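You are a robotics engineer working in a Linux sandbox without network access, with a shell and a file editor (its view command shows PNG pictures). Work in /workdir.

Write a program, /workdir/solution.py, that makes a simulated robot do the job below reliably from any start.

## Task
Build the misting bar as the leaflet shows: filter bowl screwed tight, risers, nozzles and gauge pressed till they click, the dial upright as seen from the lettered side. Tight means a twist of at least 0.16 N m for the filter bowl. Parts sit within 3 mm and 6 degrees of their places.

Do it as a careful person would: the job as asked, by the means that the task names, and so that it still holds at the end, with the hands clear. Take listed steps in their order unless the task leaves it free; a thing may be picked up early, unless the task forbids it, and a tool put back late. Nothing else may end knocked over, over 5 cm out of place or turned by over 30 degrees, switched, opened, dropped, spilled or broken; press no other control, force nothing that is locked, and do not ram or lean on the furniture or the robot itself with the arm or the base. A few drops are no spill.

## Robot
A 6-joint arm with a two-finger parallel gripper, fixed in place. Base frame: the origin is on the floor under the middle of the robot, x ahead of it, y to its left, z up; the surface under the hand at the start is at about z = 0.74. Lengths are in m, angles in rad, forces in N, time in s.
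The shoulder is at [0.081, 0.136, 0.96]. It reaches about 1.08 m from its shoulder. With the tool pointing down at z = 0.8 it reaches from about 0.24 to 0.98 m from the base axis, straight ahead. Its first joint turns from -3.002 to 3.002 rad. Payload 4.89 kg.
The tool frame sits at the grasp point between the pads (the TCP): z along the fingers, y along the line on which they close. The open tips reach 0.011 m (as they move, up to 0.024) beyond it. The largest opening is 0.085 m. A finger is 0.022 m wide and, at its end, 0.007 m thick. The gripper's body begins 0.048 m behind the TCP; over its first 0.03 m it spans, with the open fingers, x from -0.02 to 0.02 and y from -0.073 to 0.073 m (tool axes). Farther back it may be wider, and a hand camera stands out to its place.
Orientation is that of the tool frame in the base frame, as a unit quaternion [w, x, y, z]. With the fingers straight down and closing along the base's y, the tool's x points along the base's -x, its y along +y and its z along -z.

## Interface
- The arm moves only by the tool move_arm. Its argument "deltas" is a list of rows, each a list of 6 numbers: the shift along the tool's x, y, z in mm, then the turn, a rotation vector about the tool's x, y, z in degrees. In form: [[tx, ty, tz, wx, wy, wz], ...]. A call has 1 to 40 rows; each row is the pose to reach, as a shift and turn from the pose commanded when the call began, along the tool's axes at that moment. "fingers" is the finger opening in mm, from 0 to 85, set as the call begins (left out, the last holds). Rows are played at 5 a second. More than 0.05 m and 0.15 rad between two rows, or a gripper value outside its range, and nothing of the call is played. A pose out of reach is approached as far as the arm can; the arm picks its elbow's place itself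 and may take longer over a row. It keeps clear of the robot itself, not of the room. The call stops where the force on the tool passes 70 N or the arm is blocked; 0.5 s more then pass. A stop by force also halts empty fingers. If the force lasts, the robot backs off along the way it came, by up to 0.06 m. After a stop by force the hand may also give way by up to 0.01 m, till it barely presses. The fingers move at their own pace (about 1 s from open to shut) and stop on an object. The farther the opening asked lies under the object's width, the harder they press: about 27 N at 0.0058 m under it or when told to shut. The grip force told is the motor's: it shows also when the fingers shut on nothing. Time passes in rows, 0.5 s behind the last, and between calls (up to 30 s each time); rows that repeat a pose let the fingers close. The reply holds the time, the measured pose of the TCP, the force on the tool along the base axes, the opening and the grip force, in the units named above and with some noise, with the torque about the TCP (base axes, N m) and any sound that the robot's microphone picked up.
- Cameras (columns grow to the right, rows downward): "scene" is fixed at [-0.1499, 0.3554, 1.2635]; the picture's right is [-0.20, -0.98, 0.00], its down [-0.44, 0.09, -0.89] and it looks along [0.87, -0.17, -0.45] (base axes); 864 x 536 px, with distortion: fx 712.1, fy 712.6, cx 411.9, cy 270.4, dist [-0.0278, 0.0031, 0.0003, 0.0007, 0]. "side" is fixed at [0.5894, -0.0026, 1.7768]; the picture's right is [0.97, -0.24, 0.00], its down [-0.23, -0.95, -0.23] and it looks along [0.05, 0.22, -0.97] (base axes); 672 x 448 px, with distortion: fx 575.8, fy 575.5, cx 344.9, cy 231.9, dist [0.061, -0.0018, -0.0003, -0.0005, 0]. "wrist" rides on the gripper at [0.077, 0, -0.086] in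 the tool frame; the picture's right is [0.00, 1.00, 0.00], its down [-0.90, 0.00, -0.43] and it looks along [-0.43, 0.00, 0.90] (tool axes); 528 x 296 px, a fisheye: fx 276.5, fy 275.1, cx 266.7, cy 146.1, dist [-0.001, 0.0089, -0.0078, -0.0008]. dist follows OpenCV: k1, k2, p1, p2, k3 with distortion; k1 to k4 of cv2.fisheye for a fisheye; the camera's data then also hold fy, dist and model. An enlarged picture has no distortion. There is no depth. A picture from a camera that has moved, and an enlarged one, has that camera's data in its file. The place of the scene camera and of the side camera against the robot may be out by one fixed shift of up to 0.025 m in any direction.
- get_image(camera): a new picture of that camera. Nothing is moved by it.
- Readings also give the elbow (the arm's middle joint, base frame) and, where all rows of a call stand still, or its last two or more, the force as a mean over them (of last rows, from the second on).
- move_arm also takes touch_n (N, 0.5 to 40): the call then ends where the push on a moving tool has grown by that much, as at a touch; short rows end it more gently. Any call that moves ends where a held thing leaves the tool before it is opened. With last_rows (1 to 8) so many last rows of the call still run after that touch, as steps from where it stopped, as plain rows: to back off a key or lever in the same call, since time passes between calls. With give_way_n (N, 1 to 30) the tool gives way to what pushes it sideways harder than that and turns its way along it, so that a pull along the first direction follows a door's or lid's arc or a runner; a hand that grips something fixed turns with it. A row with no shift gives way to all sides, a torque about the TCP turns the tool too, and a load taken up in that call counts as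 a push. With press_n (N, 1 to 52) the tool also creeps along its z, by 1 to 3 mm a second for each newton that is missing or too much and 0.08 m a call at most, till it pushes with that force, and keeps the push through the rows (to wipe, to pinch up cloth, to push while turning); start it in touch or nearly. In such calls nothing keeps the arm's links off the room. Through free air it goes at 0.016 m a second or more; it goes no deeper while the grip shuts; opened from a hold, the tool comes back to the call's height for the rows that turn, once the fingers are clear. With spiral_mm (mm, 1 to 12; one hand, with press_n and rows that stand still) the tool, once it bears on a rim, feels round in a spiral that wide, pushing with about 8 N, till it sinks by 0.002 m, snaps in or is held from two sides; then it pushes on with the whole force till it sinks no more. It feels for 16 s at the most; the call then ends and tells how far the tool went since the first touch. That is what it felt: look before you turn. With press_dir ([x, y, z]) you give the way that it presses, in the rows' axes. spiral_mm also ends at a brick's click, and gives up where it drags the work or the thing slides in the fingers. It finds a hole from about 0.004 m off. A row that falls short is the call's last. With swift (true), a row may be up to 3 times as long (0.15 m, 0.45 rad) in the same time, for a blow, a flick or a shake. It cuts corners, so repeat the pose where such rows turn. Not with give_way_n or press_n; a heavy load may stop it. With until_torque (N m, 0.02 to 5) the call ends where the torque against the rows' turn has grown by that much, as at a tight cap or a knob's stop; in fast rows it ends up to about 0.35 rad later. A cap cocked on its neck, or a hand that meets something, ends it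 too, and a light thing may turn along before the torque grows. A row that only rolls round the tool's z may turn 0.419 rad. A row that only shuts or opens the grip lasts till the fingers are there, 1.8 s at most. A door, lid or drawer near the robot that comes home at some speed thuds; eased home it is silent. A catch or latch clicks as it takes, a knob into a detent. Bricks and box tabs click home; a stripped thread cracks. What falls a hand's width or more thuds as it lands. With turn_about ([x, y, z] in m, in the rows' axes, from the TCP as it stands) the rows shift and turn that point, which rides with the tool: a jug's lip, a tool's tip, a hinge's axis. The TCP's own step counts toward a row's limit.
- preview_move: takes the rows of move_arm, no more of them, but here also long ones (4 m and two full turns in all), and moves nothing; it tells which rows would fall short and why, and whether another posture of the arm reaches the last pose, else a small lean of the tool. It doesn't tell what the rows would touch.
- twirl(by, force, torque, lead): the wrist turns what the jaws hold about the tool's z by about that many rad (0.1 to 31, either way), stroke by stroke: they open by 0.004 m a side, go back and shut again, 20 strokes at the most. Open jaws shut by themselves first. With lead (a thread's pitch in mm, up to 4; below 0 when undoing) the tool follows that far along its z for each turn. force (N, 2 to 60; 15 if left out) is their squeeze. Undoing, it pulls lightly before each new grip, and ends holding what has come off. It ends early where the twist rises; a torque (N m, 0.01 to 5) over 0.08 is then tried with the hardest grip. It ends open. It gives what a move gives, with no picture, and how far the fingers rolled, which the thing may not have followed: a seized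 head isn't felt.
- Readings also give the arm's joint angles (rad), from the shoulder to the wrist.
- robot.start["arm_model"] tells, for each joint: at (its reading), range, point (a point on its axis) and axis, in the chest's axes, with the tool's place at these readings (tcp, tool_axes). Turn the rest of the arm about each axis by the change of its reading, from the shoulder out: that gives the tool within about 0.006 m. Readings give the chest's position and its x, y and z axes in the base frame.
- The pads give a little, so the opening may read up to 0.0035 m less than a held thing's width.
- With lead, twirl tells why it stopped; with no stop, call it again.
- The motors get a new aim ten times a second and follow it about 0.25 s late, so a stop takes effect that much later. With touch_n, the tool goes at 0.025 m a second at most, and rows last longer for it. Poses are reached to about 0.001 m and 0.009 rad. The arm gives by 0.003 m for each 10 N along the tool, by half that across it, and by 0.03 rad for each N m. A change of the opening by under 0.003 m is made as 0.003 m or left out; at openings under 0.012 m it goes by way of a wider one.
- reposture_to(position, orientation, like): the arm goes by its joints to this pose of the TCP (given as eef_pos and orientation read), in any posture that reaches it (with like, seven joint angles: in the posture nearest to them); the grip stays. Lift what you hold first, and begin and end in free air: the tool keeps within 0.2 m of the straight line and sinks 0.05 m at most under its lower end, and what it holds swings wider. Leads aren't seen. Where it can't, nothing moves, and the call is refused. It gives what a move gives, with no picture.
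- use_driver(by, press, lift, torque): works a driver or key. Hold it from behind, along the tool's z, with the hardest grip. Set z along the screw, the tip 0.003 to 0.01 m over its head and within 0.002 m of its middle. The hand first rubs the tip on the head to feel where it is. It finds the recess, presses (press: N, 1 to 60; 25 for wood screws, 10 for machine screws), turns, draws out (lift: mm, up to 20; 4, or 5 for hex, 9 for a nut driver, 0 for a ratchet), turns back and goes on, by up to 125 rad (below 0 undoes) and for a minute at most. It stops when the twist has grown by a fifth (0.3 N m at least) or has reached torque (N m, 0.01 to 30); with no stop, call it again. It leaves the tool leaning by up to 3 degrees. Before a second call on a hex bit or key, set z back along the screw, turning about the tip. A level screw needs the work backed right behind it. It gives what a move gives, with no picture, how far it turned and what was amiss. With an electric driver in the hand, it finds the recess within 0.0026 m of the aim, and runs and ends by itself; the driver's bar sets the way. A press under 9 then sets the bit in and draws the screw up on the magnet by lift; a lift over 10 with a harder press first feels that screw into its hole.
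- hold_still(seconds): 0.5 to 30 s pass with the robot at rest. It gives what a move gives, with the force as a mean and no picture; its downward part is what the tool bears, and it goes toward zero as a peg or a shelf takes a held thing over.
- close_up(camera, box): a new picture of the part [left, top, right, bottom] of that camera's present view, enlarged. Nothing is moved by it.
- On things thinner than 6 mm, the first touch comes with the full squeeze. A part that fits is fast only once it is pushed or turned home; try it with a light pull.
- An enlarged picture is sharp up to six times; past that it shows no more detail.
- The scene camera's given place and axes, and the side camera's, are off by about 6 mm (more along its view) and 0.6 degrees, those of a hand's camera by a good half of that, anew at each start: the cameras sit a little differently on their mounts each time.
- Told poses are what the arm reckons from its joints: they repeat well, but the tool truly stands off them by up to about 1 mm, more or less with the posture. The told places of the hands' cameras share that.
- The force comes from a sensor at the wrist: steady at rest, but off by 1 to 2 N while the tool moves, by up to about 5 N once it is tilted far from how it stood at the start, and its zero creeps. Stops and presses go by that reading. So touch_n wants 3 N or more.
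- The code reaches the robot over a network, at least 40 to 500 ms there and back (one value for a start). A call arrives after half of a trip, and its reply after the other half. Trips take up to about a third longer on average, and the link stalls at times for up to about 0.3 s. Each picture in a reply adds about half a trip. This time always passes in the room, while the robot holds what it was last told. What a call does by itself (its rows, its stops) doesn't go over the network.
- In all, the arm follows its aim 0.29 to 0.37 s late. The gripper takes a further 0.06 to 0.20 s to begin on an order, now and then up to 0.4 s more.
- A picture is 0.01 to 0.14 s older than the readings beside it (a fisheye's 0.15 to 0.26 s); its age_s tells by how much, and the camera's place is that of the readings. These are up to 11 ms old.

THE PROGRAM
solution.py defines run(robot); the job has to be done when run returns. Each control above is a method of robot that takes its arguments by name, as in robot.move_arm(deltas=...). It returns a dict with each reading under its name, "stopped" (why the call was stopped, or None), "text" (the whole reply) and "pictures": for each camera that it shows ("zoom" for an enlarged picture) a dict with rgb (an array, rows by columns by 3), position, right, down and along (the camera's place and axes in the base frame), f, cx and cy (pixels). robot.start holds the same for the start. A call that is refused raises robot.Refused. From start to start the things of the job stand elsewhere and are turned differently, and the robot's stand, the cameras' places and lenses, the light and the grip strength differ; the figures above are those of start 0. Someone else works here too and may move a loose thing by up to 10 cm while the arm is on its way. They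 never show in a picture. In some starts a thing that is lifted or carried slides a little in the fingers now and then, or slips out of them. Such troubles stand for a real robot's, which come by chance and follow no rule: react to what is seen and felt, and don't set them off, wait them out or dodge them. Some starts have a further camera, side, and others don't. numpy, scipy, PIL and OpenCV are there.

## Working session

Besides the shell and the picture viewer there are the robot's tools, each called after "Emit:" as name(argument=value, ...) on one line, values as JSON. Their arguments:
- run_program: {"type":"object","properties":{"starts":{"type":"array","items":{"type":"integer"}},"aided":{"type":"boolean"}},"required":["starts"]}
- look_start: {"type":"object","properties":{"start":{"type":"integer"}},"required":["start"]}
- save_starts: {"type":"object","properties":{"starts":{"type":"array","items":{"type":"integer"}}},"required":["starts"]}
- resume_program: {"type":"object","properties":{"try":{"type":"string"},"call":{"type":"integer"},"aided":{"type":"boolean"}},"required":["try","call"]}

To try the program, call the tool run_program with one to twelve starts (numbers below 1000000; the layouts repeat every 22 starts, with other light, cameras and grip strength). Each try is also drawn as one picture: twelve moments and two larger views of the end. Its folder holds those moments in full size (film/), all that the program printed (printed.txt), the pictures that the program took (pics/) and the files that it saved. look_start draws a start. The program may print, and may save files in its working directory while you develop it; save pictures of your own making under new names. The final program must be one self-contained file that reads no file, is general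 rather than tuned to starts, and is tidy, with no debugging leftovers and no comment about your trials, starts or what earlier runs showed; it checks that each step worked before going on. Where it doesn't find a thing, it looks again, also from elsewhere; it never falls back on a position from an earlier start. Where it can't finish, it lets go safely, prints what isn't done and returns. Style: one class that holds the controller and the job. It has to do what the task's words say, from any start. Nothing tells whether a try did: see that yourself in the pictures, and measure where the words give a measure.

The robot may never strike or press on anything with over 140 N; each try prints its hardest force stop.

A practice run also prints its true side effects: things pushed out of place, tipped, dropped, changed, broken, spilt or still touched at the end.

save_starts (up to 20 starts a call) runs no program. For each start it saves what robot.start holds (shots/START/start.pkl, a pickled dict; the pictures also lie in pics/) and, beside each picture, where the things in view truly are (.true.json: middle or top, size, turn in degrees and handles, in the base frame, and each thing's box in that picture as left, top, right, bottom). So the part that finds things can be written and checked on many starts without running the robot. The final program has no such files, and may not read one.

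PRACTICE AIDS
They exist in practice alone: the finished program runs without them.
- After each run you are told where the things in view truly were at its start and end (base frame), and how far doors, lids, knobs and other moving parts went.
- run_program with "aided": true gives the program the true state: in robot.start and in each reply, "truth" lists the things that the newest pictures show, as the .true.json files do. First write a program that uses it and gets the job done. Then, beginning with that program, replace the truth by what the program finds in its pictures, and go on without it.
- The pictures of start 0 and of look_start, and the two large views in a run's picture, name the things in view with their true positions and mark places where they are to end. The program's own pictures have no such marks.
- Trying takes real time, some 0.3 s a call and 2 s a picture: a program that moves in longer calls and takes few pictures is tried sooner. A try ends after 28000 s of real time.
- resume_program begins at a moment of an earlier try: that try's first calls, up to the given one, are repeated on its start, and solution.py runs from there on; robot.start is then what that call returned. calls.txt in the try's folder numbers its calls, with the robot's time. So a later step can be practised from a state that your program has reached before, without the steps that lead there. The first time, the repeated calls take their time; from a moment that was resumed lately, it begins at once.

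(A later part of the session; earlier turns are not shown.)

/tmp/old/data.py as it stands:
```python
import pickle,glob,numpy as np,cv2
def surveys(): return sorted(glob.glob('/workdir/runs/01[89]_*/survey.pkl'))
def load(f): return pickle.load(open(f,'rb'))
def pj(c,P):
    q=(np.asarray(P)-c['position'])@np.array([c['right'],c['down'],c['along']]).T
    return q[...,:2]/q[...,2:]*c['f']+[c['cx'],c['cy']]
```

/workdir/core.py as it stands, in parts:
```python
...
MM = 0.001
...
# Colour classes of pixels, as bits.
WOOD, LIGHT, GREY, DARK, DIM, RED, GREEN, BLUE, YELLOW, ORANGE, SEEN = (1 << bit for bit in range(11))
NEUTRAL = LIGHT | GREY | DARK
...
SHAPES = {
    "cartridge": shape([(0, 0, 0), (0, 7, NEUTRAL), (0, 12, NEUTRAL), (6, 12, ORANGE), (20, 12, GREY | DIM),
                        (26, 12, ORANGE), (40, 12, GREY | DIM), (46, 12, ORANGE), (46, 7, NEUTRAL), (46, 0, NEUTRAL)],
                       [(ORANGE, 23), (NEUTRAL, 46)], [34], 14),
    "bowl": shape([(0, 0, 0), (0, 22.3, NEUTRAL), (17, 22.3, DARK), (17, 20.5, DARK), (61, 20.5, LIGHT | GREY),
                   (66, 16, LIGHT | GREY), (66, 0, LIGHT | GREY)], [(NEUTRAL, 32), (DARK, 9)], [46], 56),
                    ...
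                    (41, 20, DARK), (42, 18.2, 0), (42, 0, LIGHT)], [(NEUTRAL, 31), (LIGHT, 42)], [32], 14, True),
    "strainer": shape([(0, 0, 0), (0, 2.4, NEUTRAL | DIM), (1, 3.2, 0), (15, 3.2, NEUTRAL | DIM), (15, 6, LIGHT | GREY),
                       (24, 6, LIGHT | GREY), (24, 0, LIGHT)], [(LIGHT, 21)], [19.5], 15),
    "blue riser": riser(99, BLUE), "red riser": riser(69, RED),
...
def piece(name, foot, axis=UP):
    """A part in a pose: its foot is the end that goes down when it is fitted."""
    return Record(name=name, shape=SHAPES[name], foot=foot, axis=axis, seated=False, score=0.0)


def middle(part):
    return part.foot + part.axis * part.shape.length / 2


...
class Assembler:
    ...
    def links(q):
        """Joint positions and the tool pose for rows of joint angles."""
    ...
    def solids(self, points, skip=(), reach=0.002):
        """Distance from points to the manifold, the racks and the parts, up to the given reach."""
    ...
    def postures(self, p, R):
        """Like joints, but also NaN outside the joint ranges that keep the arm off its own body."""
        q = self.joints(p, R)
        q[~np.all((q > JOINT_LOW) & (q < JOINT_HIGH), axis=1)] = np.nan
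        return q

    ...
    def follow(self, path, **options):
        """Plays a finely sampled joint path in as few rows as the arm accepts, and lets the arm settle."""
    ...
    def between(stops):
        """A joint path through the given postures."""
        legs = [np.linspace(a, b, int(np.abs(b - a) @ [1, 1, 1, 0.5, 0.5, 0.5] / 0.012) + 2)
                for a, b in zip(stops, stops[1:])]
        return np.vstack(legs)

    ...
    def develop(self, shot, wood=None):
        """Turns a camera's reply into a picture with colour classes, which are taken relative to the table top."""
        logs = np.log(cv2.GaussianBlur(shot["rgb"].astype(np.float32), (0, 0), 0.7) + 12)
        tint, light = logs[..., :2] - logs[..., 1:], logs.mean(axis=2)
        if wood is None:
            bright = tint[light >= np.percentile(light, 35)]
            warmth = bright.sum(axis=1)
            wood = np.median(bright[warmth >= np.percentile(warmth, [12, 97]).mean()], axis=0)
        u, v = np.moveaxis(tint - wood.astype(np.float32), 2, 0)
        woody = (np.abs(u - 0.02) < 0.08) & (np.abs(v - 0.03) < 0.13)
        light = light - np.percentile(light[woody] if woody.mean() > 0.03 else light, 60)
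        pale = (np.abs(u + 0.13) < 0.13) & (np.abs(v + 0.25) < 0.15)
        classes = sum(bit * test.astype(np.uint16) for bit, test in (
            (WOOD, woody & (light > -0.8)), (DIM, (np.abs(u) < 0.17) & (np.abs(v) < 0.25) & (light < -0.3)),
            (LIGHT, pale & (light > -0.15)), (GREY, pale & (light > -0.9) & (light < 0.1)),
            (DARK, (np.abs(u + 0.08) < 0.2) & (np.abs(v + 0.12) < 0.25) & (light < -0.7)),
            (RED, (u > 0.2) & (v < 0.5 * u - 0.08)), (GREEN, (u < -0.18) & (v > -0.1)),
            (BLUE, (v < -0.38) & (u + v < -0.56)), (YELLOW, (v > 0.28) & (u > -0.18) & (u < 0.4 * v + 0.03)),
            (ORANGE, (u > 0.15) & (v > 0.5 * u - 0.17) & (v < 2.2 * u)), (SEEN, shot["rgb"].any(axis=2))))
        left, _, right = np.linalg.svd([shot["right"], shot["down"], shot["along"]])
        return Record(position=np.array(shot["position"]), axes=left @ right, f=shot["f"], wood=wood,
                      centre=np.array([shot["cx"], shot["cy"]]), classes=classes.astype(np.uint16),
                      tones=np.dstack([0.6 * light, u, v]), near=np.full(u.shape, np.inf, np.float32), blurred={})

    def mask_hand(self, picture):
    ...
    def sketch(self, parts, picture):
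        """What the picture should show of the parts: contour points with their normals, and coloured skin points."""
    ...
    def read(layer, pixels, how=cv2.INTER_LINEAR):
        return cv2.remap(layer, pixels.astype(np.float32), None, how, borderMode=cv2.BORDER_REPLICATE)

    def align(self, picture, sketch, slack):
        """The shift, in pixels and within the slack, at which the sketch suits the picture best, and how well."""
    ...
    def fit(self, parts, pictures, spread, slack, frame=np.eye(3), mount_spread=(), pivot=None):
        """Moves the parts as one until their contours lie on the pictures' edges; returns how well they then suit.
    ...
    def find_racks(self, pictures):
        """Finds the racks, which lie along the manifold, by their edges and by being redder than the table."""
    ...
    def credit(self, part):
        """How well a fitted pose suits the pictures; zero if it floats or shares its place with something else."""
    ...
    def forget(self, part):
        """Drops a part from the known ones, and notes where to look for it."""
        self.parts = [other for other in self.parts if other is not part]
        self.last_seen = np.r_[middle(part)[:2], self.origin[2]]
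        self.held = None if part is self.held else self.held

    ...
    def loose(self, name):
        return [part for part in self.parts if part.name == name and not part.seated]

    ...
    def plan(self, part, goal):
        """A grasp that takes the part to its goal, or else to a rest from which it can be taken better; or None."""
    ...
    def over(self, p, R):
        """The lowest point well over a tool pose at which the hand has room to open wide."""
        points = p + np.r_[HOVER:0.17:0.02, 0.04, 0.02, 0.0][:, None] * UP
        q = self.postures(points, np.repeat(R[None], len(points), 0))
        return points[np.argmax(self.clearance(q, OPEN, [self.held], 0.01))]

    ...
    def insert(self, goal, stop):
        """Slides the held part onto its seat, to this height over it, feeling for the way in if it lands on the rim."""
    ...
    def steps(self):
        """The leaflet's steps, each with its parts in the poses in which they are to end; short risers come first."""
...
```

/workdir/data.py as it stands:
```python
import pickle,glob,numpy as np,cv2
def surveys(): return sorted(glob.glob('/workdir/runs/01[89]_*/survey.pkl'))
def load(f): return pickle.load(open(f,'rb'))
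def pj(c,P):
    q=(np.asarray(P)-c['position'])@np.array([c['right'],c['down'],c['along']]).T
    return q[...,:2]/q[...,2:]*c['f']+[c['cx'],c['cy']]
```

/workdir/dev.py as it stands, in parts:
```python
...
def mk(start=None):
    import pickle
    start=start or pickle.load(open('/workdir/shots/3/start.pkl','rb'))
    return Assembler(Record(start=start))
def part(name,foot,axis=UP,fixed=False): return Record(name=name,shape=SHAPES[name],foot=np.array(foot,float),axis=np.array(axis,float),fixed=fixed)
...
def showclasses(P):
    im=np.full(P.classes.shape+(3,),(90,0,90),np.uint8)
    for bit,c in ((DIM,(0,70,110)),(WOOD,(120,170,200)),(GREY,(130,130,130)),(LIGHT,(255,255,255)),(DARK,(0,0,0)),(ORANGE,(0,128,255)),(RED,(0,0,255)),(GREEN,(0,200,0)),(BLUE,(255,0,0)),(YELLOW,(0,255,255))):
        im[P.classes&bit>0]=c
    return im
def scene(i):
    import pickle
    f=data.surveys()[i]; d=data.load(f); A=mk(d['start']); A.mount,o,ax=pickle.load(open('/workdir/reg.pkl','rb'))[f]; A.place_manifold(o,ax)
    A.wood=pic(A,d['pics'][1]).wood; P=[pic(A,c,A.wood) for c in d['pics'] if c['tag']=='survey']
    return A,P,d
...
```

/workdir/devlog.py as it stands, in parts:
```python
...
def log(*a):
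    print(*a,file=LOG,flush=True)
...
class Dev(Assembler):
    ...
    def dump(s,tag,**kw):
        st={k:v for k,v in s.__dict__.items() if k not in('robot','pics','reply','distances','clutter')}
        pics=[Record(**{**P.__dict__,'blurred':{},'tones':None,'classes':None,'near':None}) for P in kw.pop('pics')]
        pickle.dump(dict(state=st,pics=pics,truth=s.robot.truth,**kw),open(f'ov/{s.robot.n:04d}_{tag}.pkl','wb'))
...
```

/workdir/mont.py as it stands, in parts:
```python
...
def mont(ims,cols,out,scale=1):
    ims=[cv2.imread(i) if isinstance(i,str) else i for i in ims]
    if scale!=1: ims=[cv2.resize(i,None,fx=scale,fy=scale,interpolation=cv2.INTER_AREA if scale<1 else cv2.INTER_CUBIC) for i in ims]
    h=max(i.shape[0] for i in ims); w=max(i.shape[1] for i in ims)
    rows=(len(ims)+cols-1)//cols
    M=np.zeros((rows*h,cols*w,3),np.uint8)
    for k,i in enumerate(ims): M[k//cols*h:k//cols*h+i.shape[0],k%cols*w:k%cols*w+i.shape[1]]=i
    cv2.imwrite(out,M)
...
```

```bash
cd /workdir && export OMP_NUM_THREADS=1; cat > t_a.py <<'E'
from dev import *
import pickle
for i in (1,4,6,7):
    A,P,d=scene(i); A.find_racks(P); T=[piece(p.name,p.foot,p.axis) for p in map(truth_part,d['truth']) if p]; A.parts=T
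    for name in ('blue riser','green riser','strainer','red riser'):
        E=[];C=[];V=[]
        for p in [t for t in T if t.name==name]:
            A.fit([p],P,[0.002]*3+[0.01]*3,0.003)
            for Q in P:
                k=A.sketch([p],Q)
                if not k or not len(k.skin): continue
                cl=A.read(Q.classes,k.skin[:,None],cv2.INTER_NEAREST)[:,0]; C.append(np.mean(cl&k.paint>0)); V.append(A.read(Q.tones,k.skin[:,None])[:,0][cl&k.paint==0])
                keep=Q.classes; Q.classes=~np.zeros_like(keep); E.append(A.align(Q,k,0)[1]); Q.classes=keep
        V=np.vstack(V)
        print(i,name,'edge %.2f col %.2f'%(np.mean(E),np.mean(C)),'misses l,u,v',*(np.round(np.percentile(V/[0.6,1,1],[15,50,85],axis=0),2).T.tolist() if len(V) else []))
E
python3 t_a.py
```

```text
1 blue riser edge 0.96 col 0.33 misses l,u,v [-0.88, -0.71, -0.58] [-0.11, -0.06, -0.0] [-0.4, -0.33, -0.23]
1 green riser edge 0.96 col 0.41 misses l,u,v [-0.96, -0.83, -0.71] [-0.16, -0.07, -0.01] [0.21, 0.25, 0.31]
1 strainer edge 0.79 col 0.66 misses l,u,v [-0.31, -0.19, -0.09] [-0.03, -0.01, 0.0] [-0.09, -0.07, -0.04]
1 red riser edge 0.94 col 0.67 misses l,u,v [-0.98, -0.49, -0.44] [0.07, 0.26, 0.43] [0.05, 0.1, 0.24]
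4 blue riser edge 0.95 col 0.34 misses l,u,v [-0.88, -0.7, -0.59] [-0.13, -0.08, -0.03] [-0.4, -0.32, -0.23]
4 green riser edge 0.94 col 0.52 misses l,u,v [-0.92, -0.82, -0.69] [-0.14, -0.1, -0.04] [0.18, 0.23, 0.27]
4 strainer edge 0.76 col 0.76 misses l,u,v [-0.33, -0.21, -0.09] [-0.04, -0.03, -0.01] [-0.1, -0.07, -0.04]
4 red riser edge 0.92 col 0.80 misses l,u,v [-1.0, -0.68, -0.43] [-0.44, 0.23, 0.4] [0.05, 0.18, 0.23]
6 blue riser edge 0.93 col 0.39 misses l,u,v [-0.82, -0.63, -0.53] [-0.1, -0.06, -0.0] [-0.4, -0.31, -0.21]
6 green riser edge 0.91 col 0.57 misses l,u,v [-0.89, -0.77, -0.5] [-0.15, -0.09, -0.04] [0.17, 0.23, 0.28]
6 strainer edge 0.70 col 0.71 misses l,u,v [-0.25, -0.15, -0.05] [-0.04, -0.03, -0.0] [-0.09, -0.07, -0.03]
6 red riser edge 0.92 col 0.79 misses l,u,v [-0.9, -0.63, -0.5] [-0.29, 0.26, 0.41] [-0.02, 0.14, 0.21]
7 blue riser edge 0.94 col 0.37 misses l,u,v [-0.86, -0.68, -0.53] [-0.12, -0.07, -0.02] [-0.38, -0.3, -0.21]
7 green riser edge 0.91 col 0.51 misses l,u,v [-0.87, -0.75, -0.61] [-0.14, -0.09, -0.04] [0.16, 0.21, 0.25]
7 strainer edge 0.77 col 0.77 misses l,u,v [-0.31, -0.19, -0.08] [-0.04, -0.03, -0.01] [-0.11, -0.08, -0.05]
7 red riser edge 0.93 col 0.90 misses l,u,v [-0.99, -0.62, -0.49] [-0.4, 0.31, 0.37] [0.09, 0.14, 0.23]
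```

```bash
cd /workdir && export OMP_NUM_THREADS=1; python3 - <<'E'
s=open('core.py').read()
old=s[s.index("        pale = (np.abs(u + 0.13)"):s.index("        left, _, right = np.linalg.svd")]
new='''        pale = (np.abs(u + 0.13) < 0.13) & (np.abs(v + 0.25) < 0.15)
        # Upright faces are darker and warmer than level ones, being lit by the table.
        shaded, greenness = light < -0.35, v - 1.9 * u
        classes = sum(bit * test.astype(np.uint16) for bit, test in (
            (WOOD, woody & (light > -0.8)), (DIM, (np.abs(u) < 0.17) & (np.abs(v) < 0.25) & (light < -0.3)),
            (LIGHT, pale & (light > -0.15)), (GREY, pale & (light > -0.9) & (light < 0.1)),
            (DARK, (np.abs(u + 0.08) < 0.2) & (np.abs(v + 0.12) < 0.25) & (light < -0.7)),
            (FADED, woody & (u + v < -0.06) & (light < 0)), (RED, (u > 0.2) & (v < 0.5 * u - 0.08)),
            (GREEN, (u < -0.18) & (v > -0.1) | shaded & (u < -0.03) & (v > 0.05) & (greenness > 0.25)),
            (BLUE, (v < -0.38) & (u + v < -0.56) | shaded & (v < -0.2) & (u < 0.1) & (greenness < -0.13)),
            (YELLOW, (v > 0.28) & (u > -0.18) & (u < 0.4 * v + 0.03)),
            (ORANGE, (u > 0.15) & (v > 0.5 * u - 0.17) & (v < 2.2 * u))))
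'''
s=s.replace(old,new).replace("ORANGE, SEEN =","ORANGE, FADED =")
s=s.replace("(15, 3.2, NEUTRAL | DIM), (15, 6, LIGHT | GREY),\n                       (24, 6, LIGHT | GREY),","(15, 3.2, NEUTRAL | DIM | FADED),\n                       (15, 6, LIGHT | GREY | FADED), (24, 6, LIGHT | GREY | FADED),")
open('core.py','w').write(s)
E
grep -n SEEN core.py; python3 t_a.py | cut -c1-40 | paste - - - -; cat > t_b.py <<'E'
from dev import *
ims=[]
for i,k in ((1,0),(4,6),(6,9),(7,10),(2,4),(10,7)):
    A,P,d=scene(i); ims.append(showclasses(P[k]))
mont(ims,3,'pics/m.png',0.8)
E
rm pics/m.png; python3 t_b.py
```

```text
1 blue riser edge 0.96 col 0.92 misses l	1 green riser edge 0.96 col 0.76 misses 	1 strainer edge 0.79 col 0.90 misses l,u	1 red riser edge 0.94 col 0.67 misses l,
4 blue riser edge 0.95 col 0.88 misses l	4 green riser edge 0.94 col 0.84 misses 	4 strainer edge 0.76 col 0.96 misses l,u	4 red riser edge 0.92 col 0.80 misses l,
6 blue riser edge 0.93 col 0.89 misses l	6 green riser edge 0.92 col 0.91 misses 	6 strainer edge 0.70 col 0.91 misses l,u	6 red riser edge 0.93 col 0.79 misses l,
7 blue riser edge 0.94 col 0.87 misses l	7 green riser edge 0.91 col 0.85 misses 	7 strainer edge 0.77 col 0.95 misses l,u	7 red riser edge 0.93 col 0.90 misses l,
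```

View /workdir/pics/m.png

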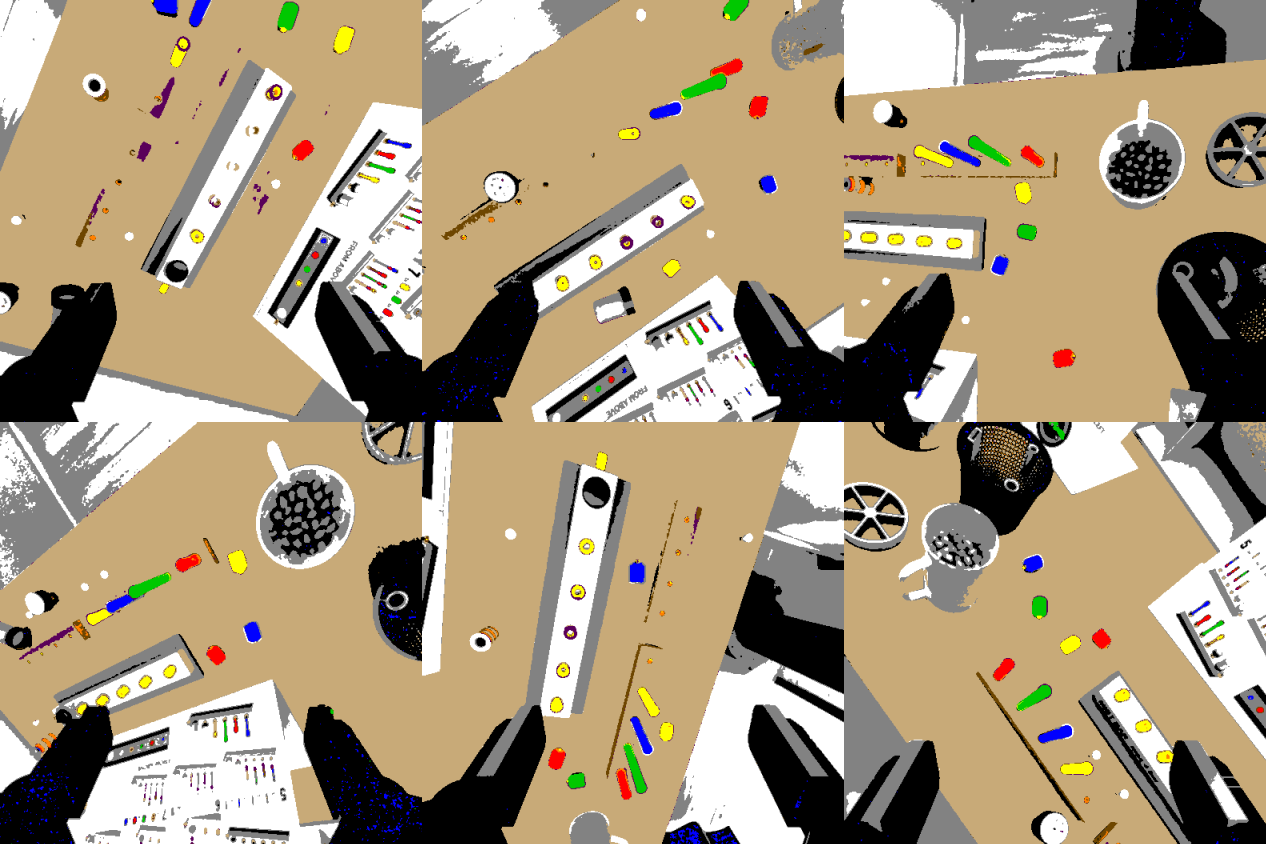

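```bash
cd /workdir && export OMP_NUM_THREADS=1; cat > ed.py <<'E'
class Ed:
    def __init__(s,f='/workdir/core.py'): s.f=f; s.s=open(f).read()
    def rep(s,old,new,n=1):
        assert s.s.count(old)==n,(s.s.count(old),old)
        s.s=s.s.replace(old,new)
    def block(s,start,end,new):
        a=s.s.index(start); b=s.s.index(end,a) if end else len(s.s); s.s=s.s[:a]+new+s.s[b:]
    def save(s): open(s.f,'w').write(s.s)
E
python3 - <<'E'
from ed import Ed
e=Ed()
e.rep("shaded, greenness = light < -0.35, v","shaded, greenness = (light < -0.35) & (light > -1.3), v")
e.rep("""        possible = (-0.004 < clearance and min(self.solids(skin, [part], 0.01).min(), clearance) < 0.006
                    and self.solids(core, [part]).min() > -0.0005)
        return part.score * possible
""","""        support = self.solids(skin, [part] + [other for other in self.parts if not other.seated], 0.01).min()
        possible = -0.004 < clearance and min(support, clearance) < 0.006 and self.solids(core, [part]).min() > -0.0005
        return part.score * possible
""")
e.rep("return self.credit(part) > 0.45\n",'''return self.credit(part) > 0.4

    def promise(self, part):
        """A part's score, less something for each time that a close look at that spot has found nothing."""
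        return part.score - 0.2 * sum(np.linalg.norm(middle(part) - spot) < 0.012 for spot in self.empty_spots)
''')
e.rep("if sum(part.score > 0.65 for part in found)","if sum(self.promise(part) > 0.65 for part in found)")
e.rep("found.sort(key=lambda part: -part.score)","found.sort(key=self.promise, reverse=True)")
e.rep("return max(self.loose(name), key=lambda part: part.score)","return max(self.loose(name), key=self.promise)")
e.rep("""            self.forget(part)
            raise RuntimeError("it is not where it was")""","""            self.forget(part)
            self.empty_spots.append(middle(part))
            raise RuntimeError("it is not where it was")""")
e.rep("self.wood, self.tare, self.last_seen = None, np.zeros(6), None","self.wood, self.tare = None, np.zeros(6)\n        self.last_seen, self.empty_spots = None, []")
e.save()
E
(python3 t_det.py 0 1 2 3 4 5 > /tmp/d1 & python3 t_det.py 6 7 8 9 10 11 > /tmp/d2; wait; cat /tmp/d1 /tmp/d2 | paste - - | sed 's/  */ /g');  (python3 t_plan.py 0 1 2 3 4 5 > /tmp/d1 & python3 t_plan.py 6 7 8 9 10 11 > /tmp/d2; wait; cat /tmp/d1 /tmp/d2 | sed -E 's/ [a-z]+:(0\.[3-9]|1\.0)\/-?[0-9]+\*?//g')
```

```text
0 racks 2 0.363 -0.267 28 1 15	 yellow nozzle 0.94 4.1mm 3d; bowl 0.62 4.4mm 2d;
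1 racks 2 0.363 -0.267 37 1 15	 
2 racks 2 0.363 -0.267 16 1 15	 
3 racks 2 0.363 -0.267 30 1 15	 blue nozzle 0.82 6.1mm 179d; yellow nozzle 0.88 1.6mm 11d;
4 racks 2 0.363 -0.267 25 1 15	 green nozzle 0.83 3.5mm 2d;
5 racks 2 0.363 -0.267 17 1 15	 
6 racks 2 0.363 -0.267 44 1 15	 red riser 0.76 3.5mm 0d; cartridge 0.59 2.3mm 1d;
7 racks 2 0.363 -0.267 12 1 15	 green nozzle 0.58 2.3mm 5d; strainer 0.76 2.8mm 11d;
8 racks 2 0.36 -0.267 28 1 15	 bowl 0.61 4.8mm 3d;
9 racks 2 0.363 -0.267 16 1 15	 
10 racks 2 0.363 -0.267 15 1 15	 
11 racks 2 0.36 -0.267 37 1 15	 yellow riser 0.86 4.8mm 1d; bowl 0.59 2.5mm 5d; strainer 0.80 1.0mm 9d;
0 rnoz:0.1/-60 gnoz:0.1/75 6
1 ynoz:0.1/-75 bnoz:-0.1/-75 5
2 rnoz:-0.1/-75 ynoz:0.1/-60 bnoz:-0.2/90* gnoz:0.1/-75 6
3 sstr:0.1/-150* ynoz:-0.2/-75 blue nozzle FAIL gnoz:0.2/60 12
4 rnoz:0.1/-60 ynoz:0.1/60 gnoz:0.2/-60 5
5 rnoz:0.1/-60 ynoz:0.1/-60 gnoz:0.1/-90* 5
6 ynoz:0.1/60 bnoz:0.1/60 gnoz:0.1/-75 5
7 sstr:0.1/-30 ynoz:0.0/-45 bnoz:0.1/-75 green nozzle FAIL 7
8 sstr:0.1/30 rnoz:0.0/60 ynoz:0.1/-60 bnoz:0.1/-60 gnoz:-0.0/-75 5
9 yellow nozzle FAIL bnoz:0.0/-75 gnoz:0.1/-75 8
10 bbow:-0.3/120* rnoz:-0.2/-75 ynoz:-0.2/-75 blue nozzle FAIL gnoz:0.2/-60 6
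11 sstr:0.1/-30 bnoz:0.1/-60 gnoz:0.1/60 6
```

```bash
cd /workdir && cat > sm.sh <<'E'
#!/bin/bash
# sm.sh rundirs : troubles only
for r in "$@"; do echo "== $r"; python3 - "$r" <<'P'
import sys,re
L=open(f'/workdir/runs/{sys.argv[1]}/log.txt').read().split('\n'); out=[]; last=''; n=''
for l in L:
    m=re.match(r' +#(\d+)',l)
    if m: n=m[1]
    if l.startswith('SURVEY'): out.append('S'+l.split(']')[-1])
    elif l.startswith('DONE'): w=l.split(); out.append((w[1][0] if len(w)>3 else '')+w[-2][:3]+w[-1][:-1])
    elif l.startswith('  ! '):
        t=l.split(' ',4)[4]
        if t!=last: out.append(f'[#{n} {t}]')
        last=t; continue
    elif re.match(r'  > (roll_free|push|captive|set_aside)',l): out.append(f'<{l[4:]}#{n}>')
    elif ' grip ' in l and not re.search(r'moved \[ ?-?0\. +-?0\. +-?0\.\]',l): out.append(f'<slid#{n} '+re.sub(' +',' ',l[l.index('was'):l.index('|')])+'>')
    elif ' grip ' in l and (m:=re.search(r'was err\[([^\]]*)',l)) and max(abs(float(v)) for v in m[1].split())>3: out.append(f'<off#{n} {m[1]}>')
    elif 'Error' in l or 'REFUSED' in l: out.append(l[:150])
    elif 'thud' in l or 'crack' in l or '70 N' in l or 'blocked' in l: out.append(f'<#{n} '+re.sub(' +',' ',l[l.index(' w '):])[:70]+'>')
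    last=''
print(*out)
P
done
E
chmod +x sm.sh; cat solution.py
```

```text
import sys; sys.path.insert(0,'/workdir')
import devlog
def run(robot): devlog.run(robot,keep=True)
```

Emit:
run_program(starts=[1,22,16,3], aided=true)

```text
start 1: the program ran to its end; ended at 2175 s after 963 calls; force stops 0; side effects: none; picture: runs/022_start1/film.png
truly, at the start (base frame, m): nozzle strainer middle [0.325, 0.75, 0.752], turned 90.0 degrees; nozzle strainer middle [0.394, 0.751, 0.752], turned 36.0 degrees; nozzle strainer middle [0.444, 0.676, 0.759], turned -45.0 degrees; nozzle strainer middle [0.611, 0.616, 0.752], turned -27.0 degrees; filter cartridge middle [0.661, 0.757, 0.763], turned -107.0 degrees; blue riser middle [0.258, 0.7, 0.799], turned 0.0 degrees; blue mist nozzle middle [0.032, 0.853, 0.751], turned -95.0 degrees; red riser middle [0.154, 0.7, 0.784], turned 0.0 degrees; red mist nozzle middle [0.196, 0.882, 0.751], turned 3.0 degrees; green riser middle [0.206, 0.7, 0.807], turned 0.0 degrees; green mist nozzle middle [0.101, 0.819, 0.751], turned -38.0 degrees; yellow riser middle [0.31, 0.7, 0.792], turned 0.0 degrees; yellow mist nozzle middle [0.173, 0.831, 0.751], turned 88.0 degrees; pressure gauge middle [0.353, 0.638, 0.761], turned 167.0 degrees; filter bowl middle [0.683, 0.833, 0.762], turned 13.0 degrees; air cone middle [-0.246, 0.675, 0.764], turned 0.0 degrees
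truly, at the end (base frame, m): nozzle strainer middle [0.389, 0.831, 0.889], turned 92.0 degrees; nozzle strainer middle [0.279, 0.83, 0.874], turned 51.0 degrees; nozzle strainer middle [0.334, 0.83, 0.844], turned -29.0 degrees; nozzle strainer middle [0.444, 0.83, 0.859], turned 18.0 degrees; filter cartridge middle [0.566, 0.831, 0.809], turned -45.0 degrees; blue riser middle [0.279, 0.83, 0.828], turned 0.0 degrees; blue mist nozzle middle [0.048, 0.853, 0.751], turned -3.0 degrees; red riser middle [0.334, 0.83, 0.813], turned -13.0 degrees; red mist nozzle middle [0.334, 0.83, 0.851], turned -72.0 degrees; green riser middle [0.389, 0.83, 0.835], turned 0.0 degrees; green mist nozzle middle [0.389, 0.83, 0.896], turned -114.0 degrees; yellow riser middle [0.444, 0.83, 0.82], turned 0.0 degrees; yellow mist nozzle middle [0.444, 0.83, 0.866], turned -133.0 degrees; pressure gauge middle [0.502, 0.83, 0.799], turned 1.0 degrees; filter bowl middle [0.566, 0.83, 0.809], turned -148.0 degrees; pumice jug middle [0.009, 0.706, 0.803], turned -90.0 degrees
cartridge: it is not where it was
gauge: its dial cannot be read
yellow nozzle: it does not go in
yellow nozzle: it does not go in
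yellow nozzle: it slipped out of the fingers
blue nozzle: there is no way to grasp it
blue nozzle: there is no way to grasp it
blue nozzle: there is no way to grasp it
blue nozzle: the way is blocked
blue nozzle: the way is blocked
blue nozzle: there is no way to grasp it
blue nozzle: there is no way to grasp it
blue nozzle: there is no way to grasp it
blue nozzle: the way is blocked
blue nozzle: the way is blocked
blue nozzle: the way is blocked
blue nozzle: the way is blocked
blue nozzle: the way is blocked
blue nozzle: the way is blocked
blue nozzle: the way is blocked
blue nozzle: the way is blocked
blue nozzle: the way is blocked
blue nozzle: the way is blocked
blue nozzle: the way is blocked
blue nozzle: the way is blocked
blue nozzle: the way is blocked
blue nozzle: the way is blocked
blue nozzle: the way is blocked
blue nozzle: the way is blocked
Not fitted: blue nozzle.
calls 963 pics 246 clock 2175 real 2196 cpu 315

start 22: the program ran to its end; ended at 853 s after 394 calls; force stops 0; side effects: none; picture: runs/022_start22/film.png
truly, at the start (base frame, m): nozzle strainer middle [0.87, 0.11, 0.752], turned 108.0 degrees; nozzle strainer middle [0.683, 0.105, 0.752], turned 121.0 degrees; nozzle strainer middle [0.956, 0.25, 0.752], turned 73.0 degrees; nozzle strainer middle [0.803, 0.36, 0.752], turned -39.0 degrees; filter cartridge middle [0.629, 0.128, 0.763], turned 88.0 degrees; blue riser middle [0.536, 0.313, 0.799], turned -45.0 degrees; blue mist nozzle middle [0.398, 0.353, 0.751], turned 58.0 degrees; red riser middle [0.462, 0.386, 0.784], turned -45.0 degrees; red mist nozzle middle [0.667, 0.254, 0.751], turned 3.0 degrees; green riser middle [0.499, 0.349, 0.807], turned -45.0 degrees; green mist nozzle middle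 [0.591, 0.447, 0.751], turned 101.0 degrees; yellow riser middle [0.573, 0.276, 0.792], turned -45.0 degrees; yellow mist nozzle middle [0.519, 0.384, 0.751], turned -65.0 degrees; pressure gauge middle [0.733, 0.165, 0.761], turned -177.0 degrees; filter bowl middle [0.835, 0.032, 0.762], turned -43.0 degrees; pumice jug middle [0.364, 0.493, 0.803], turned -135.0 degrees
truly, at the end (base frame, m): nozzle strainer middle [0.76, 0.272, 0.859], turned 122.0 degrees; nozzle strainer middle [0.682, 0.35, 0.844], turned 136.0 degrees; nozzle strainer middle [0.643, 0.389, 0.874], turned 88.0 degrees; nozzle strainer middle [0.721, 0.312, 0.889], turned -39.0 degrees; filter cartridge middle [0.846, 0.186, 0.809], turned 88.0 degrees; blue riser middle [0.643, 0.389, 0.828], turned -45.0 degrees; blue mist nozzle middle [0.643, 0.389, 0.881], turned -108.0 degrees; red riser middle [0.682, 0.35, 0.813], turned -61.0 degrees; red mist nozzle middle [0.682, 0.351, 0.851], turned -139.0 degrees; green riser middle [0.721, 0.312, 0.835], turned -60.0 degrees; green mist nozzle middle [0.721, 0.311, 0.896], turned -119.0 degrees; yellow riser middle [0.759, 0.273, 0.82], turned -44.0 degrees; yellow mist nozzle middle [0.759, 0.273, 0.866], turned 134.0 degrees; pressure gauge middle [0.8, 0.231, 0.799], turned -45.0 degrees; filter bowl middle [0.846, 0.186, 0.809], turned 91.0 degrees; misting manifold middle [0.751, 0.281, 0.77], turned -45.0 degrees
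bowl: it is not where it was
The misting bar is built.
calls 394 pics 99 clock 852 real 896 cpu 67

start 16: the program ran to its end; ended at 891 s after 423 calls; force stops 0; side effects: none; picture: runs/022_start16/film.png
truly, at the start (base frame, m): nozzle strainer middle [0.253, 0.6, 0.752], turned 44.0 degrees; nozzle strainer middle [0.619, 0.7, 0.752], turned -111.0 degrees; nozzle strainer middle [0.39, 0.493, 0.752], turned 78.0 degrees; nozzle strainer middle [0.514, 0.477, 0.752], turned -97.0 degrees; filter cartridge middle [0.603, 0.771, 0.763], turned -135.0 degrees; blue riser middle [0.208, 0.55, 0.799], turned 0.0 degrees; blue mist nozzle middle [0.438, 0.588, 0.751], turned 145.0 degrees; red riser middle [0.104, 0.55, 0.784], turned 0.0 degrees; red mist nozzle middle [0.028, 0.744, 0.751], turned 162.0 degrees; green riser middle [0.156, 0.55, 0.807], turned 0.0 degrees; green mist nozzle middle [0.155, 0.622, 0.751], turned -144.0 degrees; yellow riser middle [0.26, 0.55, 0.792], turned 0.0 degrees; yellow mist nozzle middle [0.248, 0.507, 0.751], turned -57.0 degrees; pressure gauge middle [0.036, 0.661, 0.761], turned 38.0 degrees; filter bowl middle [0.631, 0.616, 0.762], turned 69.0 degrees
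truly, at the end (base frame, m): nozzle strainer middle [0.229, 0.68, 0.874], turned 24.0 degrees; nozzle strainer middle [0.394, 0.68, 0.859], turned -108.0 degrees; nozzle strainer middle [0.339, 0.68, 0.889], turned 110.0 degrees; nozzle strainer middle [0.284, 0.679, 0.844], turned -78.0 degrees; filter cartridge middle [0.516, 0.679, 0.809], turned -135.0 degrees; blue riser middle [0.229, 0.68, 0.828], turned 2.0 degrees; blue mist nozzle middle [0.229, 0.68, 0.881], turned -14.0 degrees; red riser middle [0.284, 0.68, 0.813], turned -12.0 degrees; red mist nozzle middle [0.284, 0.68, 0.852], turned -53.0 degrees; green riser middle [0.339, 0.68, 0.835], turned -15.0 degrees; green mist nozzle middle [0.339, 0.68, 0.896], turned -146.0 degrees; yellow riser middle [0.394, 0.68, 0.82], turned 0.0 degrees; yellow mist nozzle middle [0.394, 0.679, 0.867], turned -56.0 degrees; pressure gauge middle [0.452, 0.68, 0.799], turned 1.0 degrees; filter bowl middle [0.516, 0.68, 0.809], turned -92.0 degrees; misting manifold middle [0.382, 0.68, 0.77], turned 0.0 degrees
The misting bar is built.
calls 423 pics 105 clock 891 real 989 cpu 76

start 3: the program ran to its end; ended at 194 s after 119 calls; force stops 0; side effects: none; picture: runs/022_start3/film.png
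truly, at the start (base frame, m): nozzle strainer middle [0.347, -0.737, 0.752], turned -16.0 degrees; nozzle strainer middle [0.223, -0.758, 0.752], turned 78.0 degrees; nozzle strainer middle [0.365, -0.42, 0.752], turned -66.0 degrees; nozzle strainer middle [0.26, -0.794, 0.752], turned 18.0 degrees; filter cartridge middle [0.266, -0.337, 0.763], turned -102.0 degrees; blue riser middle [0.419, -0.288, 0.799], turned -135.0 degrees; blue mist nozzle middle [0.645, -0.373, 0.751], turned -121.0 degrees; red riser middle [0.492, -0.215, 0.784], turned -135.0 degrees; red mist nozzle middle [0.345, -0.27, 0.751], turned 91.0 degrees; green riser middle [0.455, -0.252, 0.807], turned -135.0 degrees; green mist nozzle middle [0.514, -0.305, 0.751], turned 63.0 degrees; yellow riser middle [0.382, -0.325, 0.792], turned -135.0 degrees; yellow mist nozzle middle [0.478, -0.595, 0.751], turned -20.0 degrees; pressure gauge middle [0.63, -0.278, 0.761], turned -90.0 degrees; filter bowl middle [0.125, -0.591, 0.762], turned 137.0 degrees; pumice jug middle [0.599, -0.117, 0.803], turned 135.0 degrees
truly, at the end (base frame, m): nozzle strainer middle [0.347, -0.737, 0.752], turned -16.0 degrees; nozzle strainer middle [0.223, -0.758, 0.752], turned 78.0 degrees; nozzle strainer middle [0.365, -0.42, 0.752], turned -66.0 degrees; nozzle strainer middle [0.26, -0.794, 0.752], turned 18.0 degrees; filter cartridge middle [0.292, -0.599, 0.809], turned -103.0 degrees; blue riser middle [0.419, -0.288, 0.799], turned -135.0 degrees; blue mist nozzle middle [0.645, -0.373, 0.751], turned -121.0 degrees; red riser middle [0.492, -0.215, 0.784], turned -135.0 degrees; red mist nozzle middle [0.345, -0.27, 0.751], turned 91.0 degrees; green riser middle [0.455, -0.252, 0.807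], turned -135.0 degrees; green mist nozzle middle [0.514, -0.305, 0.751], turned 63.0 degrees; yellow riser middle [0.382, -0.325, 0.792], turned -135.0 degrees; yellow mist nozzle middle [0.478, -0.595, 0.751], turned -20.0 degrees; pressure gauge middle [0.63, -0.278, 0.761], turned -90.0 degrees; filter bowl middle [0.125, -0.591, 0.762], turned 137.0 degrees; misting manifold middle [0.388, -0.503, 0.77], turned -135.0 degrees
bowl: the way is blocked
bowl: the way is blocked
bowl: the way is blocked
bowl: the way is blocked
bowl: the way is blocked
bowl: the way is blocked
bowl: the way is blocked
bowl: the way is blocked
bowl: the way is blocked
bowl: the way is blocked
bowl: the way is blocked
bowl: the way is blocked
bowl: the way is blocked
bowl: the way is blocked
bowl: the way is blocked
bowl: the way is blocked
bowl: the way is blocked
bowl: the way is blocked
bowl: the way is blocked
bowl: the way is blocked
bowl: the way is blocked
bowl: the way is blocked
bowl: the way is blocked
bowl: the way is blocked
Not fitted: bowl, gauge, red riser, yellow riser, blue riser, green riser, strainer, strainer, strainer, strainer, red nozzle, yellow nozzle, blue nozzle, green nozzle.
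calls 119 pics 46 clock 194 real 206 cpu 30
```

```bash
cd /workdir && ./sm.sh 022_start1 022_start22 022_start16 022_start3 | cut -c1-1500; grep -A16 -m1 "INSTALL bowl" runs/022_start3/log.txt | sed 's/  */ /g' | cut -c1-150; grep "twist" runs/022_start1/log.txt | tr -d '\n' | sed 's/ *twist//g' | cut -c1-400
```

```text
== 022_start1
S 15 racks 2 [#36 it is not where it was] car76 bow240 <slid#184 was err[-1.2 1.4 7. ] 2d moved [1.1 0. 6.8] phi -15.1 err[-1.3 1.3 0.1] 2d > [#202 its dial cannot be read] gau87 <slid#230 was err[-1.8 0.1 5.6] 0d moved [-1. 0. 6.6] phi 0.1 err[-0.6 0.4 -1. ] 1d > rris34 yris32 bris32 gris32 str30 str29 str28 str27 rnoz39 <off#392 -1.8 -1.6  6.4> [#397 it does not go in] <off#399 -1.6 -1.4  6.3> [#404 it does not go in] <set_aside#405> [#406 it slipped out of the fingers] ynoz163 <roll_free#438> <roll_free#447> <roll_free#456> <roll_free#465> <roll_free#474> <roll_free#483> <roll_free#492> [#498 there is no way to grasp it] <roll_free#502> <roll_free#511> <roll_free#520> <roll_free#529> <roll_free#538> <roll_free#547> <roll_free#556> [#562 there is no way to grasp it] <roll_free#566> <roll_free#575> <roll_free#584> <roll_free#593> <roll_free#602> <roll_free#611> <roll_free#620> [#626 there is no way to grasp it] <roll_free#630> [#630 the way is blocked] <roll_free#634> [#634 the way is blocked] <roll_free#638> <roll_free#647> <roll_free#656> <roll_free#665> <roll_free#674> <roll_free#683> <roll_free#692> [#698 there is no way to grasp it] <roll_free#702> <roll_free#711> <roll_free#720> <roll_free#729> <roll_free#738> <roll_free#747> <roll_free#756> [#762 there is no way to grasp it] <roll_free#766> <roll_free#775> <roll_free#784> <roll_free#793> <roll_free#802> <roll_free#811> <roll_free#820> [#826 there is no way to grasp it] bnoz1009 gnoz35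 <roll_free#870> <roll_free#879> [
== 022_start22
S 15 racks 2 car51 [#52 it is not where it was] bow199 gau37 rris35 yris32 bris31 gris33 str30 str32 str31 str30 rnoz89 <roll_free#317> ynoz93 bnoz38 gnoz40
== 022_start16
S 15 racks 2 car49 <off#71 0.  0.6 3.2> bow164 gau52 rris33 yris29 bris30 gris30 str30 str36 str27 str65 rnoz80 ynoz69 <roll_free#360> bnoz101 gnoz48
== 022_start3
S 15 racks 2 car47 [#50 the way is blocked] [#51 the way is blocked] [#52 the way is blocked] [#53 the way is blocked] [#54 the way is blocked] [#55 the way is blocked] [#56 the way is blocked] [#57 the way is blocked] bow9 [#81 the way is blocked] [#82 the way is blocked] [#83 the way is blocked] [#84 the way is blocked] [#85 the way is blocked] [#86 the way is blocked] [#87 the way is blocked] [#88 the way is blocked] bow13 [#111 the way is blocked] [#112 the way is blocked] [#113 the way is blocked] [#114 the way is blocked] [#115 the way is blocked] [#116 the way is blocked] [#117 the way is blocked] [#118 the way is blocked] bow14
INSTALL bowl foot[134.5 -0. 36. ] ax[0. 0. 1.] sc0.00
 > locate
 > pick
 plan merit 0.43 phi 60 tilt 30 open 59 0.0s
 #50 t90 n9 {'fingers': 85.0} [ 247.1 -136.9 119.5] F [ 0.3 -0.4 0.8] Tz 0.02 w 85.1 {'out of reach, approached as far as the arm can': "row 8 (row 8:
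 ! pick the way is blocked
 > back_off
 > locate
 > pick
 plan merit 0.47 phi -60 tilt 30 open 59 0.0s
 #51 t91 n25 {'fingers': 85.0} [ 247. -136.8 118.7] F [ 0.6 -0.7 0.7] Tz 0.05 w 85.1 {'out of reach, approached as far as the arm can': "row 2 (row 2:
 ! pick the way is blocked
 > back_off
 > locate
 > pick
 plan merit 0.47 phi -60 tilt 30 open 59 0.0s
 #52 t92 n25 {'fingers': 85.0} [ 247. -136.8 118.8] F [ 0.7 -0.7 0.5] Tz 0.04 w 85.1 {'out of reach, approached as far as the arm can': "row 1 (row 1:
 0.28 0.29 0.21 0.18 0.28 0.27 0.3 0.28 0.18 0.22 0.22 0.21 0.2 0.17 0.29 0.28 0.19 0.17 0.77 -0.01
```

```bash
cd /workdir && grep -m3 "out of reach" runs/022_start3/log.txt | sed 's/.*as far as the arm can//' | cut -c1-420; for r in 1 22 16; do grep -B9 -m1 "study bowl foot\[13" runs/022_start$r/log.txt | grep -E "until|n3|n2 |twist" | sed 's/  */ /g; s/\[[^]]*\] F//' | cut -c1-110 | head -5;  grep -B12 -m1 "study bowl foot\[13" runs/022_start$r/log.txt | head -2 | sed 's/  */ /g; s/\[[^]]*\] F//' | cut -c1-130; done; grep -E "study blue nozzle|^   plan" runs/022_start1/log.txt | grep -A1 "blue nozzle" | grep study | head -12 | sed 's/  */ /g' | cut -c1-80; python3 - <<'E'
import pickle,numpy as np
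from core import *
A=Assembler.__new__(Assembler)
import glob
print(sorted(glob.glob('runs/022_start3/ck*')))
d=pickle.load(open('runs/022_start3/ck_81.pkl','rb')) if False else None
for f in sorted(glob.glob('runs/022_start3/ck*')):
    d=pickle.load(open(f,'rb')); print(f,np.round(d['q'],2),np.round(d['p'],3))
E
```

```text
': "row 8 (row 8: the arm would meet the robot's body; short by 0.03 m and 0.035 rad)"}
': "row 2 (row 2: the arm would meet the robot's body; short by 0.002 m and 0.157 rad)"}
': "row 1 (row 1: the arm would meet the robot's body; short by 0.001 m and 0.122 rad)"}
 #167 t355 n2  [ 0.1 -1.9 2.2] Tz 0.89 w 40.6 
 #168 t356 n3  [ 0.7 -2.3 1.8] Tz 0.78 w 40.6 
 twist 0.77
 #170 t359 n2  [-1.2 -0.6 1.5] Tz 0.02 w 61.2 
 twist -0.01
 #164 t349 n1  [-0.3 1.1 -0.2] Tz 0.05 w 61.6 
 #165 t351 n1 {'fingers': 0.0}  [-0.7 0.8 0. ] Tz 0.03 w 40.6 
 #115 t289 n2  [-0.7 -0.5 0.1] Tz 0.31 w 40.8 
 #116 t290 n3  [-0.8 -0.5 0. ] Tz 0.24 w 40.8 
 twist 0.24
 #118 t294 n2  [-1.1 -0.3 0.1] Tz -0.01 w 60.7 
 twist -0.01
 #112 t279 n1  [-0.2 0.2 -0.3] Tz 0.01 w 61.2 
 #113 t281 n1 {'fingers': 0.0}  [ 0. -0.2 0.1] Tz 0.0 w 40.8 
 #103 t249 n2  [-0.1 -0.6 0.2] Tz 0.49 w 40.3 
 #104 t251 n3  [ 0.5 -0.4 -0.1] Tz 0.37 w 40.3 
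 twist 0.39
 #106 t254 n2  [ 0.4 -0.1 0. ] Tz -0.01 w 61.3 
 twist 0.01
 #100 t240 n1  [ 0.2 0.5 -0.4] Tz -0.01 w 60.8 
 #101 t241 n1 {'fingers': 0.0}  [-0.4 2.5 -0.2] Tz -0.02 w 40.3 
 study blue nozzle foot[-398.1 38.3 10.9] ax[-0.08 -1. -0. ] sc0.91 err[-1.3 0.8
 study blue nozzle foot[-385.3 38.1 10.8] ax[-0.08 -1. 0. ] sc0.89 err[-1.5 0.6 
 study blue nozzle foot[-393.5 39.4 10.6] ax[-0.08 -1. 0. ] sc0.90 err[-1.8 0.9 
 study blue nozzle foot[-383.5 37.6 10.9] ax[-0.08 -1. -0. ] sc0.89 err[-1.7 0.1
 study blue nozzle foot[-391.7 38.4 10.7] ax[-0.06 -1. -0. ] sc0.90 err[-1.7 -0.
 study blue nozzle foot[-387.6 38.1 10.8] ax[-0.07 -1. -0. ] sc0.90 err[-1.7 0.6
 study blue nozzle foot[-379.2 37.5 10.9] ax[-0.07 -1. -0. ] sc0.89 err[-1.3 -0.
 study blue nozzle foot[-383.5 37.9 10.8] ax[-0.06 -1. -0. ] sc0.89 err[-1.5 0.4
 study blue nozzle foot[-394.3 39.3 10.7] ax[-0.05 -1. 0. ] sc0.89 err[-2. 0.8 -
 study blue nozzle foot[-383.9 38.2 10.8] ax[-0.04 -1. -0. ] sc0.89 err[-1.6 0.7
 study blue nozzle foot[-392.2 38.1 10.9] ax[-0.04 -1. -0. ] sc0.89 err[-1.8 0.6
 study blue nozzle foot[-385.8 38.8 10.8] ax[-0.05 -1. 0. ] sc0.89 err[-1.6 0.3 
['runs/022_start3/ck_110.pkl', 'runs/022_start3/ck_33.pkl', 'runs/022_start3/ck_49.pkl', 'runs/022_start3/ck_80.pkl']
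runs/022_start3/ck_110.pkl [-0.52  0.73  0.72  0.99  1.83  0.06] [ 0.665 -0.264  1.07 ]
runs/022_start3/ck_33.pkl [-0.52  0.8   0.6   0.94  1.83  0.06] [ 0.682 -0.275  1.071]
runs/022_start3/ck_49.pkl [-1.41  0.48  1.64  2.12  1.57  0.1 ] [ 0.292 -0.6    0.889]
runs/022_start3/ck_80.pkl [-0.52  0.72  0.73  0.99  1.82  0.06] [ 0.664 -0.265  1.07 ]
```

```bash
cd /workdir; cat > t_a.py <<'E'
from dev import *
import pickle
A=mk(); A.__dict__.update(pickle.load(open('runs/022_start3/ck_49.pkl','rb')))
for p in A.parts+A.fittings: p.shape=SHAPES[p.name]
goal=A.steps()[1][0]; b=A.loose('bowl')[0]; pl=A.plan(b,goal); p=A.over(pl.p,pl.R); q=A.postures(p[None],pl.R[None]); print(np.round(q,2),np.round(p,3),np.round(pl.R,2)); L=A.links(q); print({k:np.round(v[0],3).tolist() for k,v in L.__dict__.items() if k!='R'})
E
python3 t_a.py; grep -B3 -m1 "twist 0.77" runs/022_start1/log.txt | head -1 | cut -c1-200
```

```text
[[-1.92  0.42  2.16  2.81  1.09 -1.11]] [ 0.111 -0.58   0.828] [[-0.63  0.69  0.36]
 [ 0.59  0.73 -0.34]
 [-0.5   0.   -0.87]]
{'left': [0.94, -0.34, 0.0], 'ahead': [-0.331, -0.917, 0.224], 'elbow': [0.001, -0.164, 1.348], 'wrist0': [-0.07, -0.36, 1.016], 'wrist1': [0.056, -0.406, 1.016], 'wrist2': [0.023, -0.497, 1.038], 'p': [0.111, -0.58, 0.828]}
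      #166 t354 n14 {'until_torque': 0.24} [130.6  -4.6  94.4] F [-0.9  0.6  1.9] Tz -0.27 w 40.6 STOP 11: the torque grew by the amount asked 
```

```bash
cd /workdir && cat > solution.py <<'E'
import sys; sys.path.insert(0,'/workdir')
from core import *
import pickle,re
def run(robot):
    A=Assembler(robot); rng=np.random.default_rng(1); out=[]
    for home,lo,hi in (([-1.3,0.3,1.6,1.9,1.57,0],-2.4,-1.4),([0.5,0.1,1.6,1.7,1.57,0],-1.4,1.6),([1.6,0.3,1.6,1.9,1.57,0],1.6,2.7)):
        A.follow(A.between([A.q,np.array(home)])); n=0
        while n<230:
            q=rng.uniform([lo,-0.45,0.3,-1,0.3,-2.9],[hi,1.7,2.6,4,2.7,2.9]); L=A.links(q[None])
            if not(0.76<L.p[0,2]<1.15 and L.R[0,2,2]<-0.15 and L.wrist0[0,2]>0.82 and 0.38<np.hypot(*L.p[0,:2])): continue
            n+=1; path=np.linspace(A.q,q,31)[1:]; M=A.links(path)
            d=np.hstack([(M.p-A.p)@A.R/MM,Rotation.from_matrix(A.R.T@M.R).as_rotvec(degrees=True)])
            try: r=robot.preview_move(deltas=d.tolist())
            except robot.Refused as e: continue
            out.append((path,r.get('would fall short'),r['text'][:600]))
    pickle.dump(out,open('probe.pkl','wb')); print(len(out))
E
python3 -c "import solution"
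```

```text
(no output)
```

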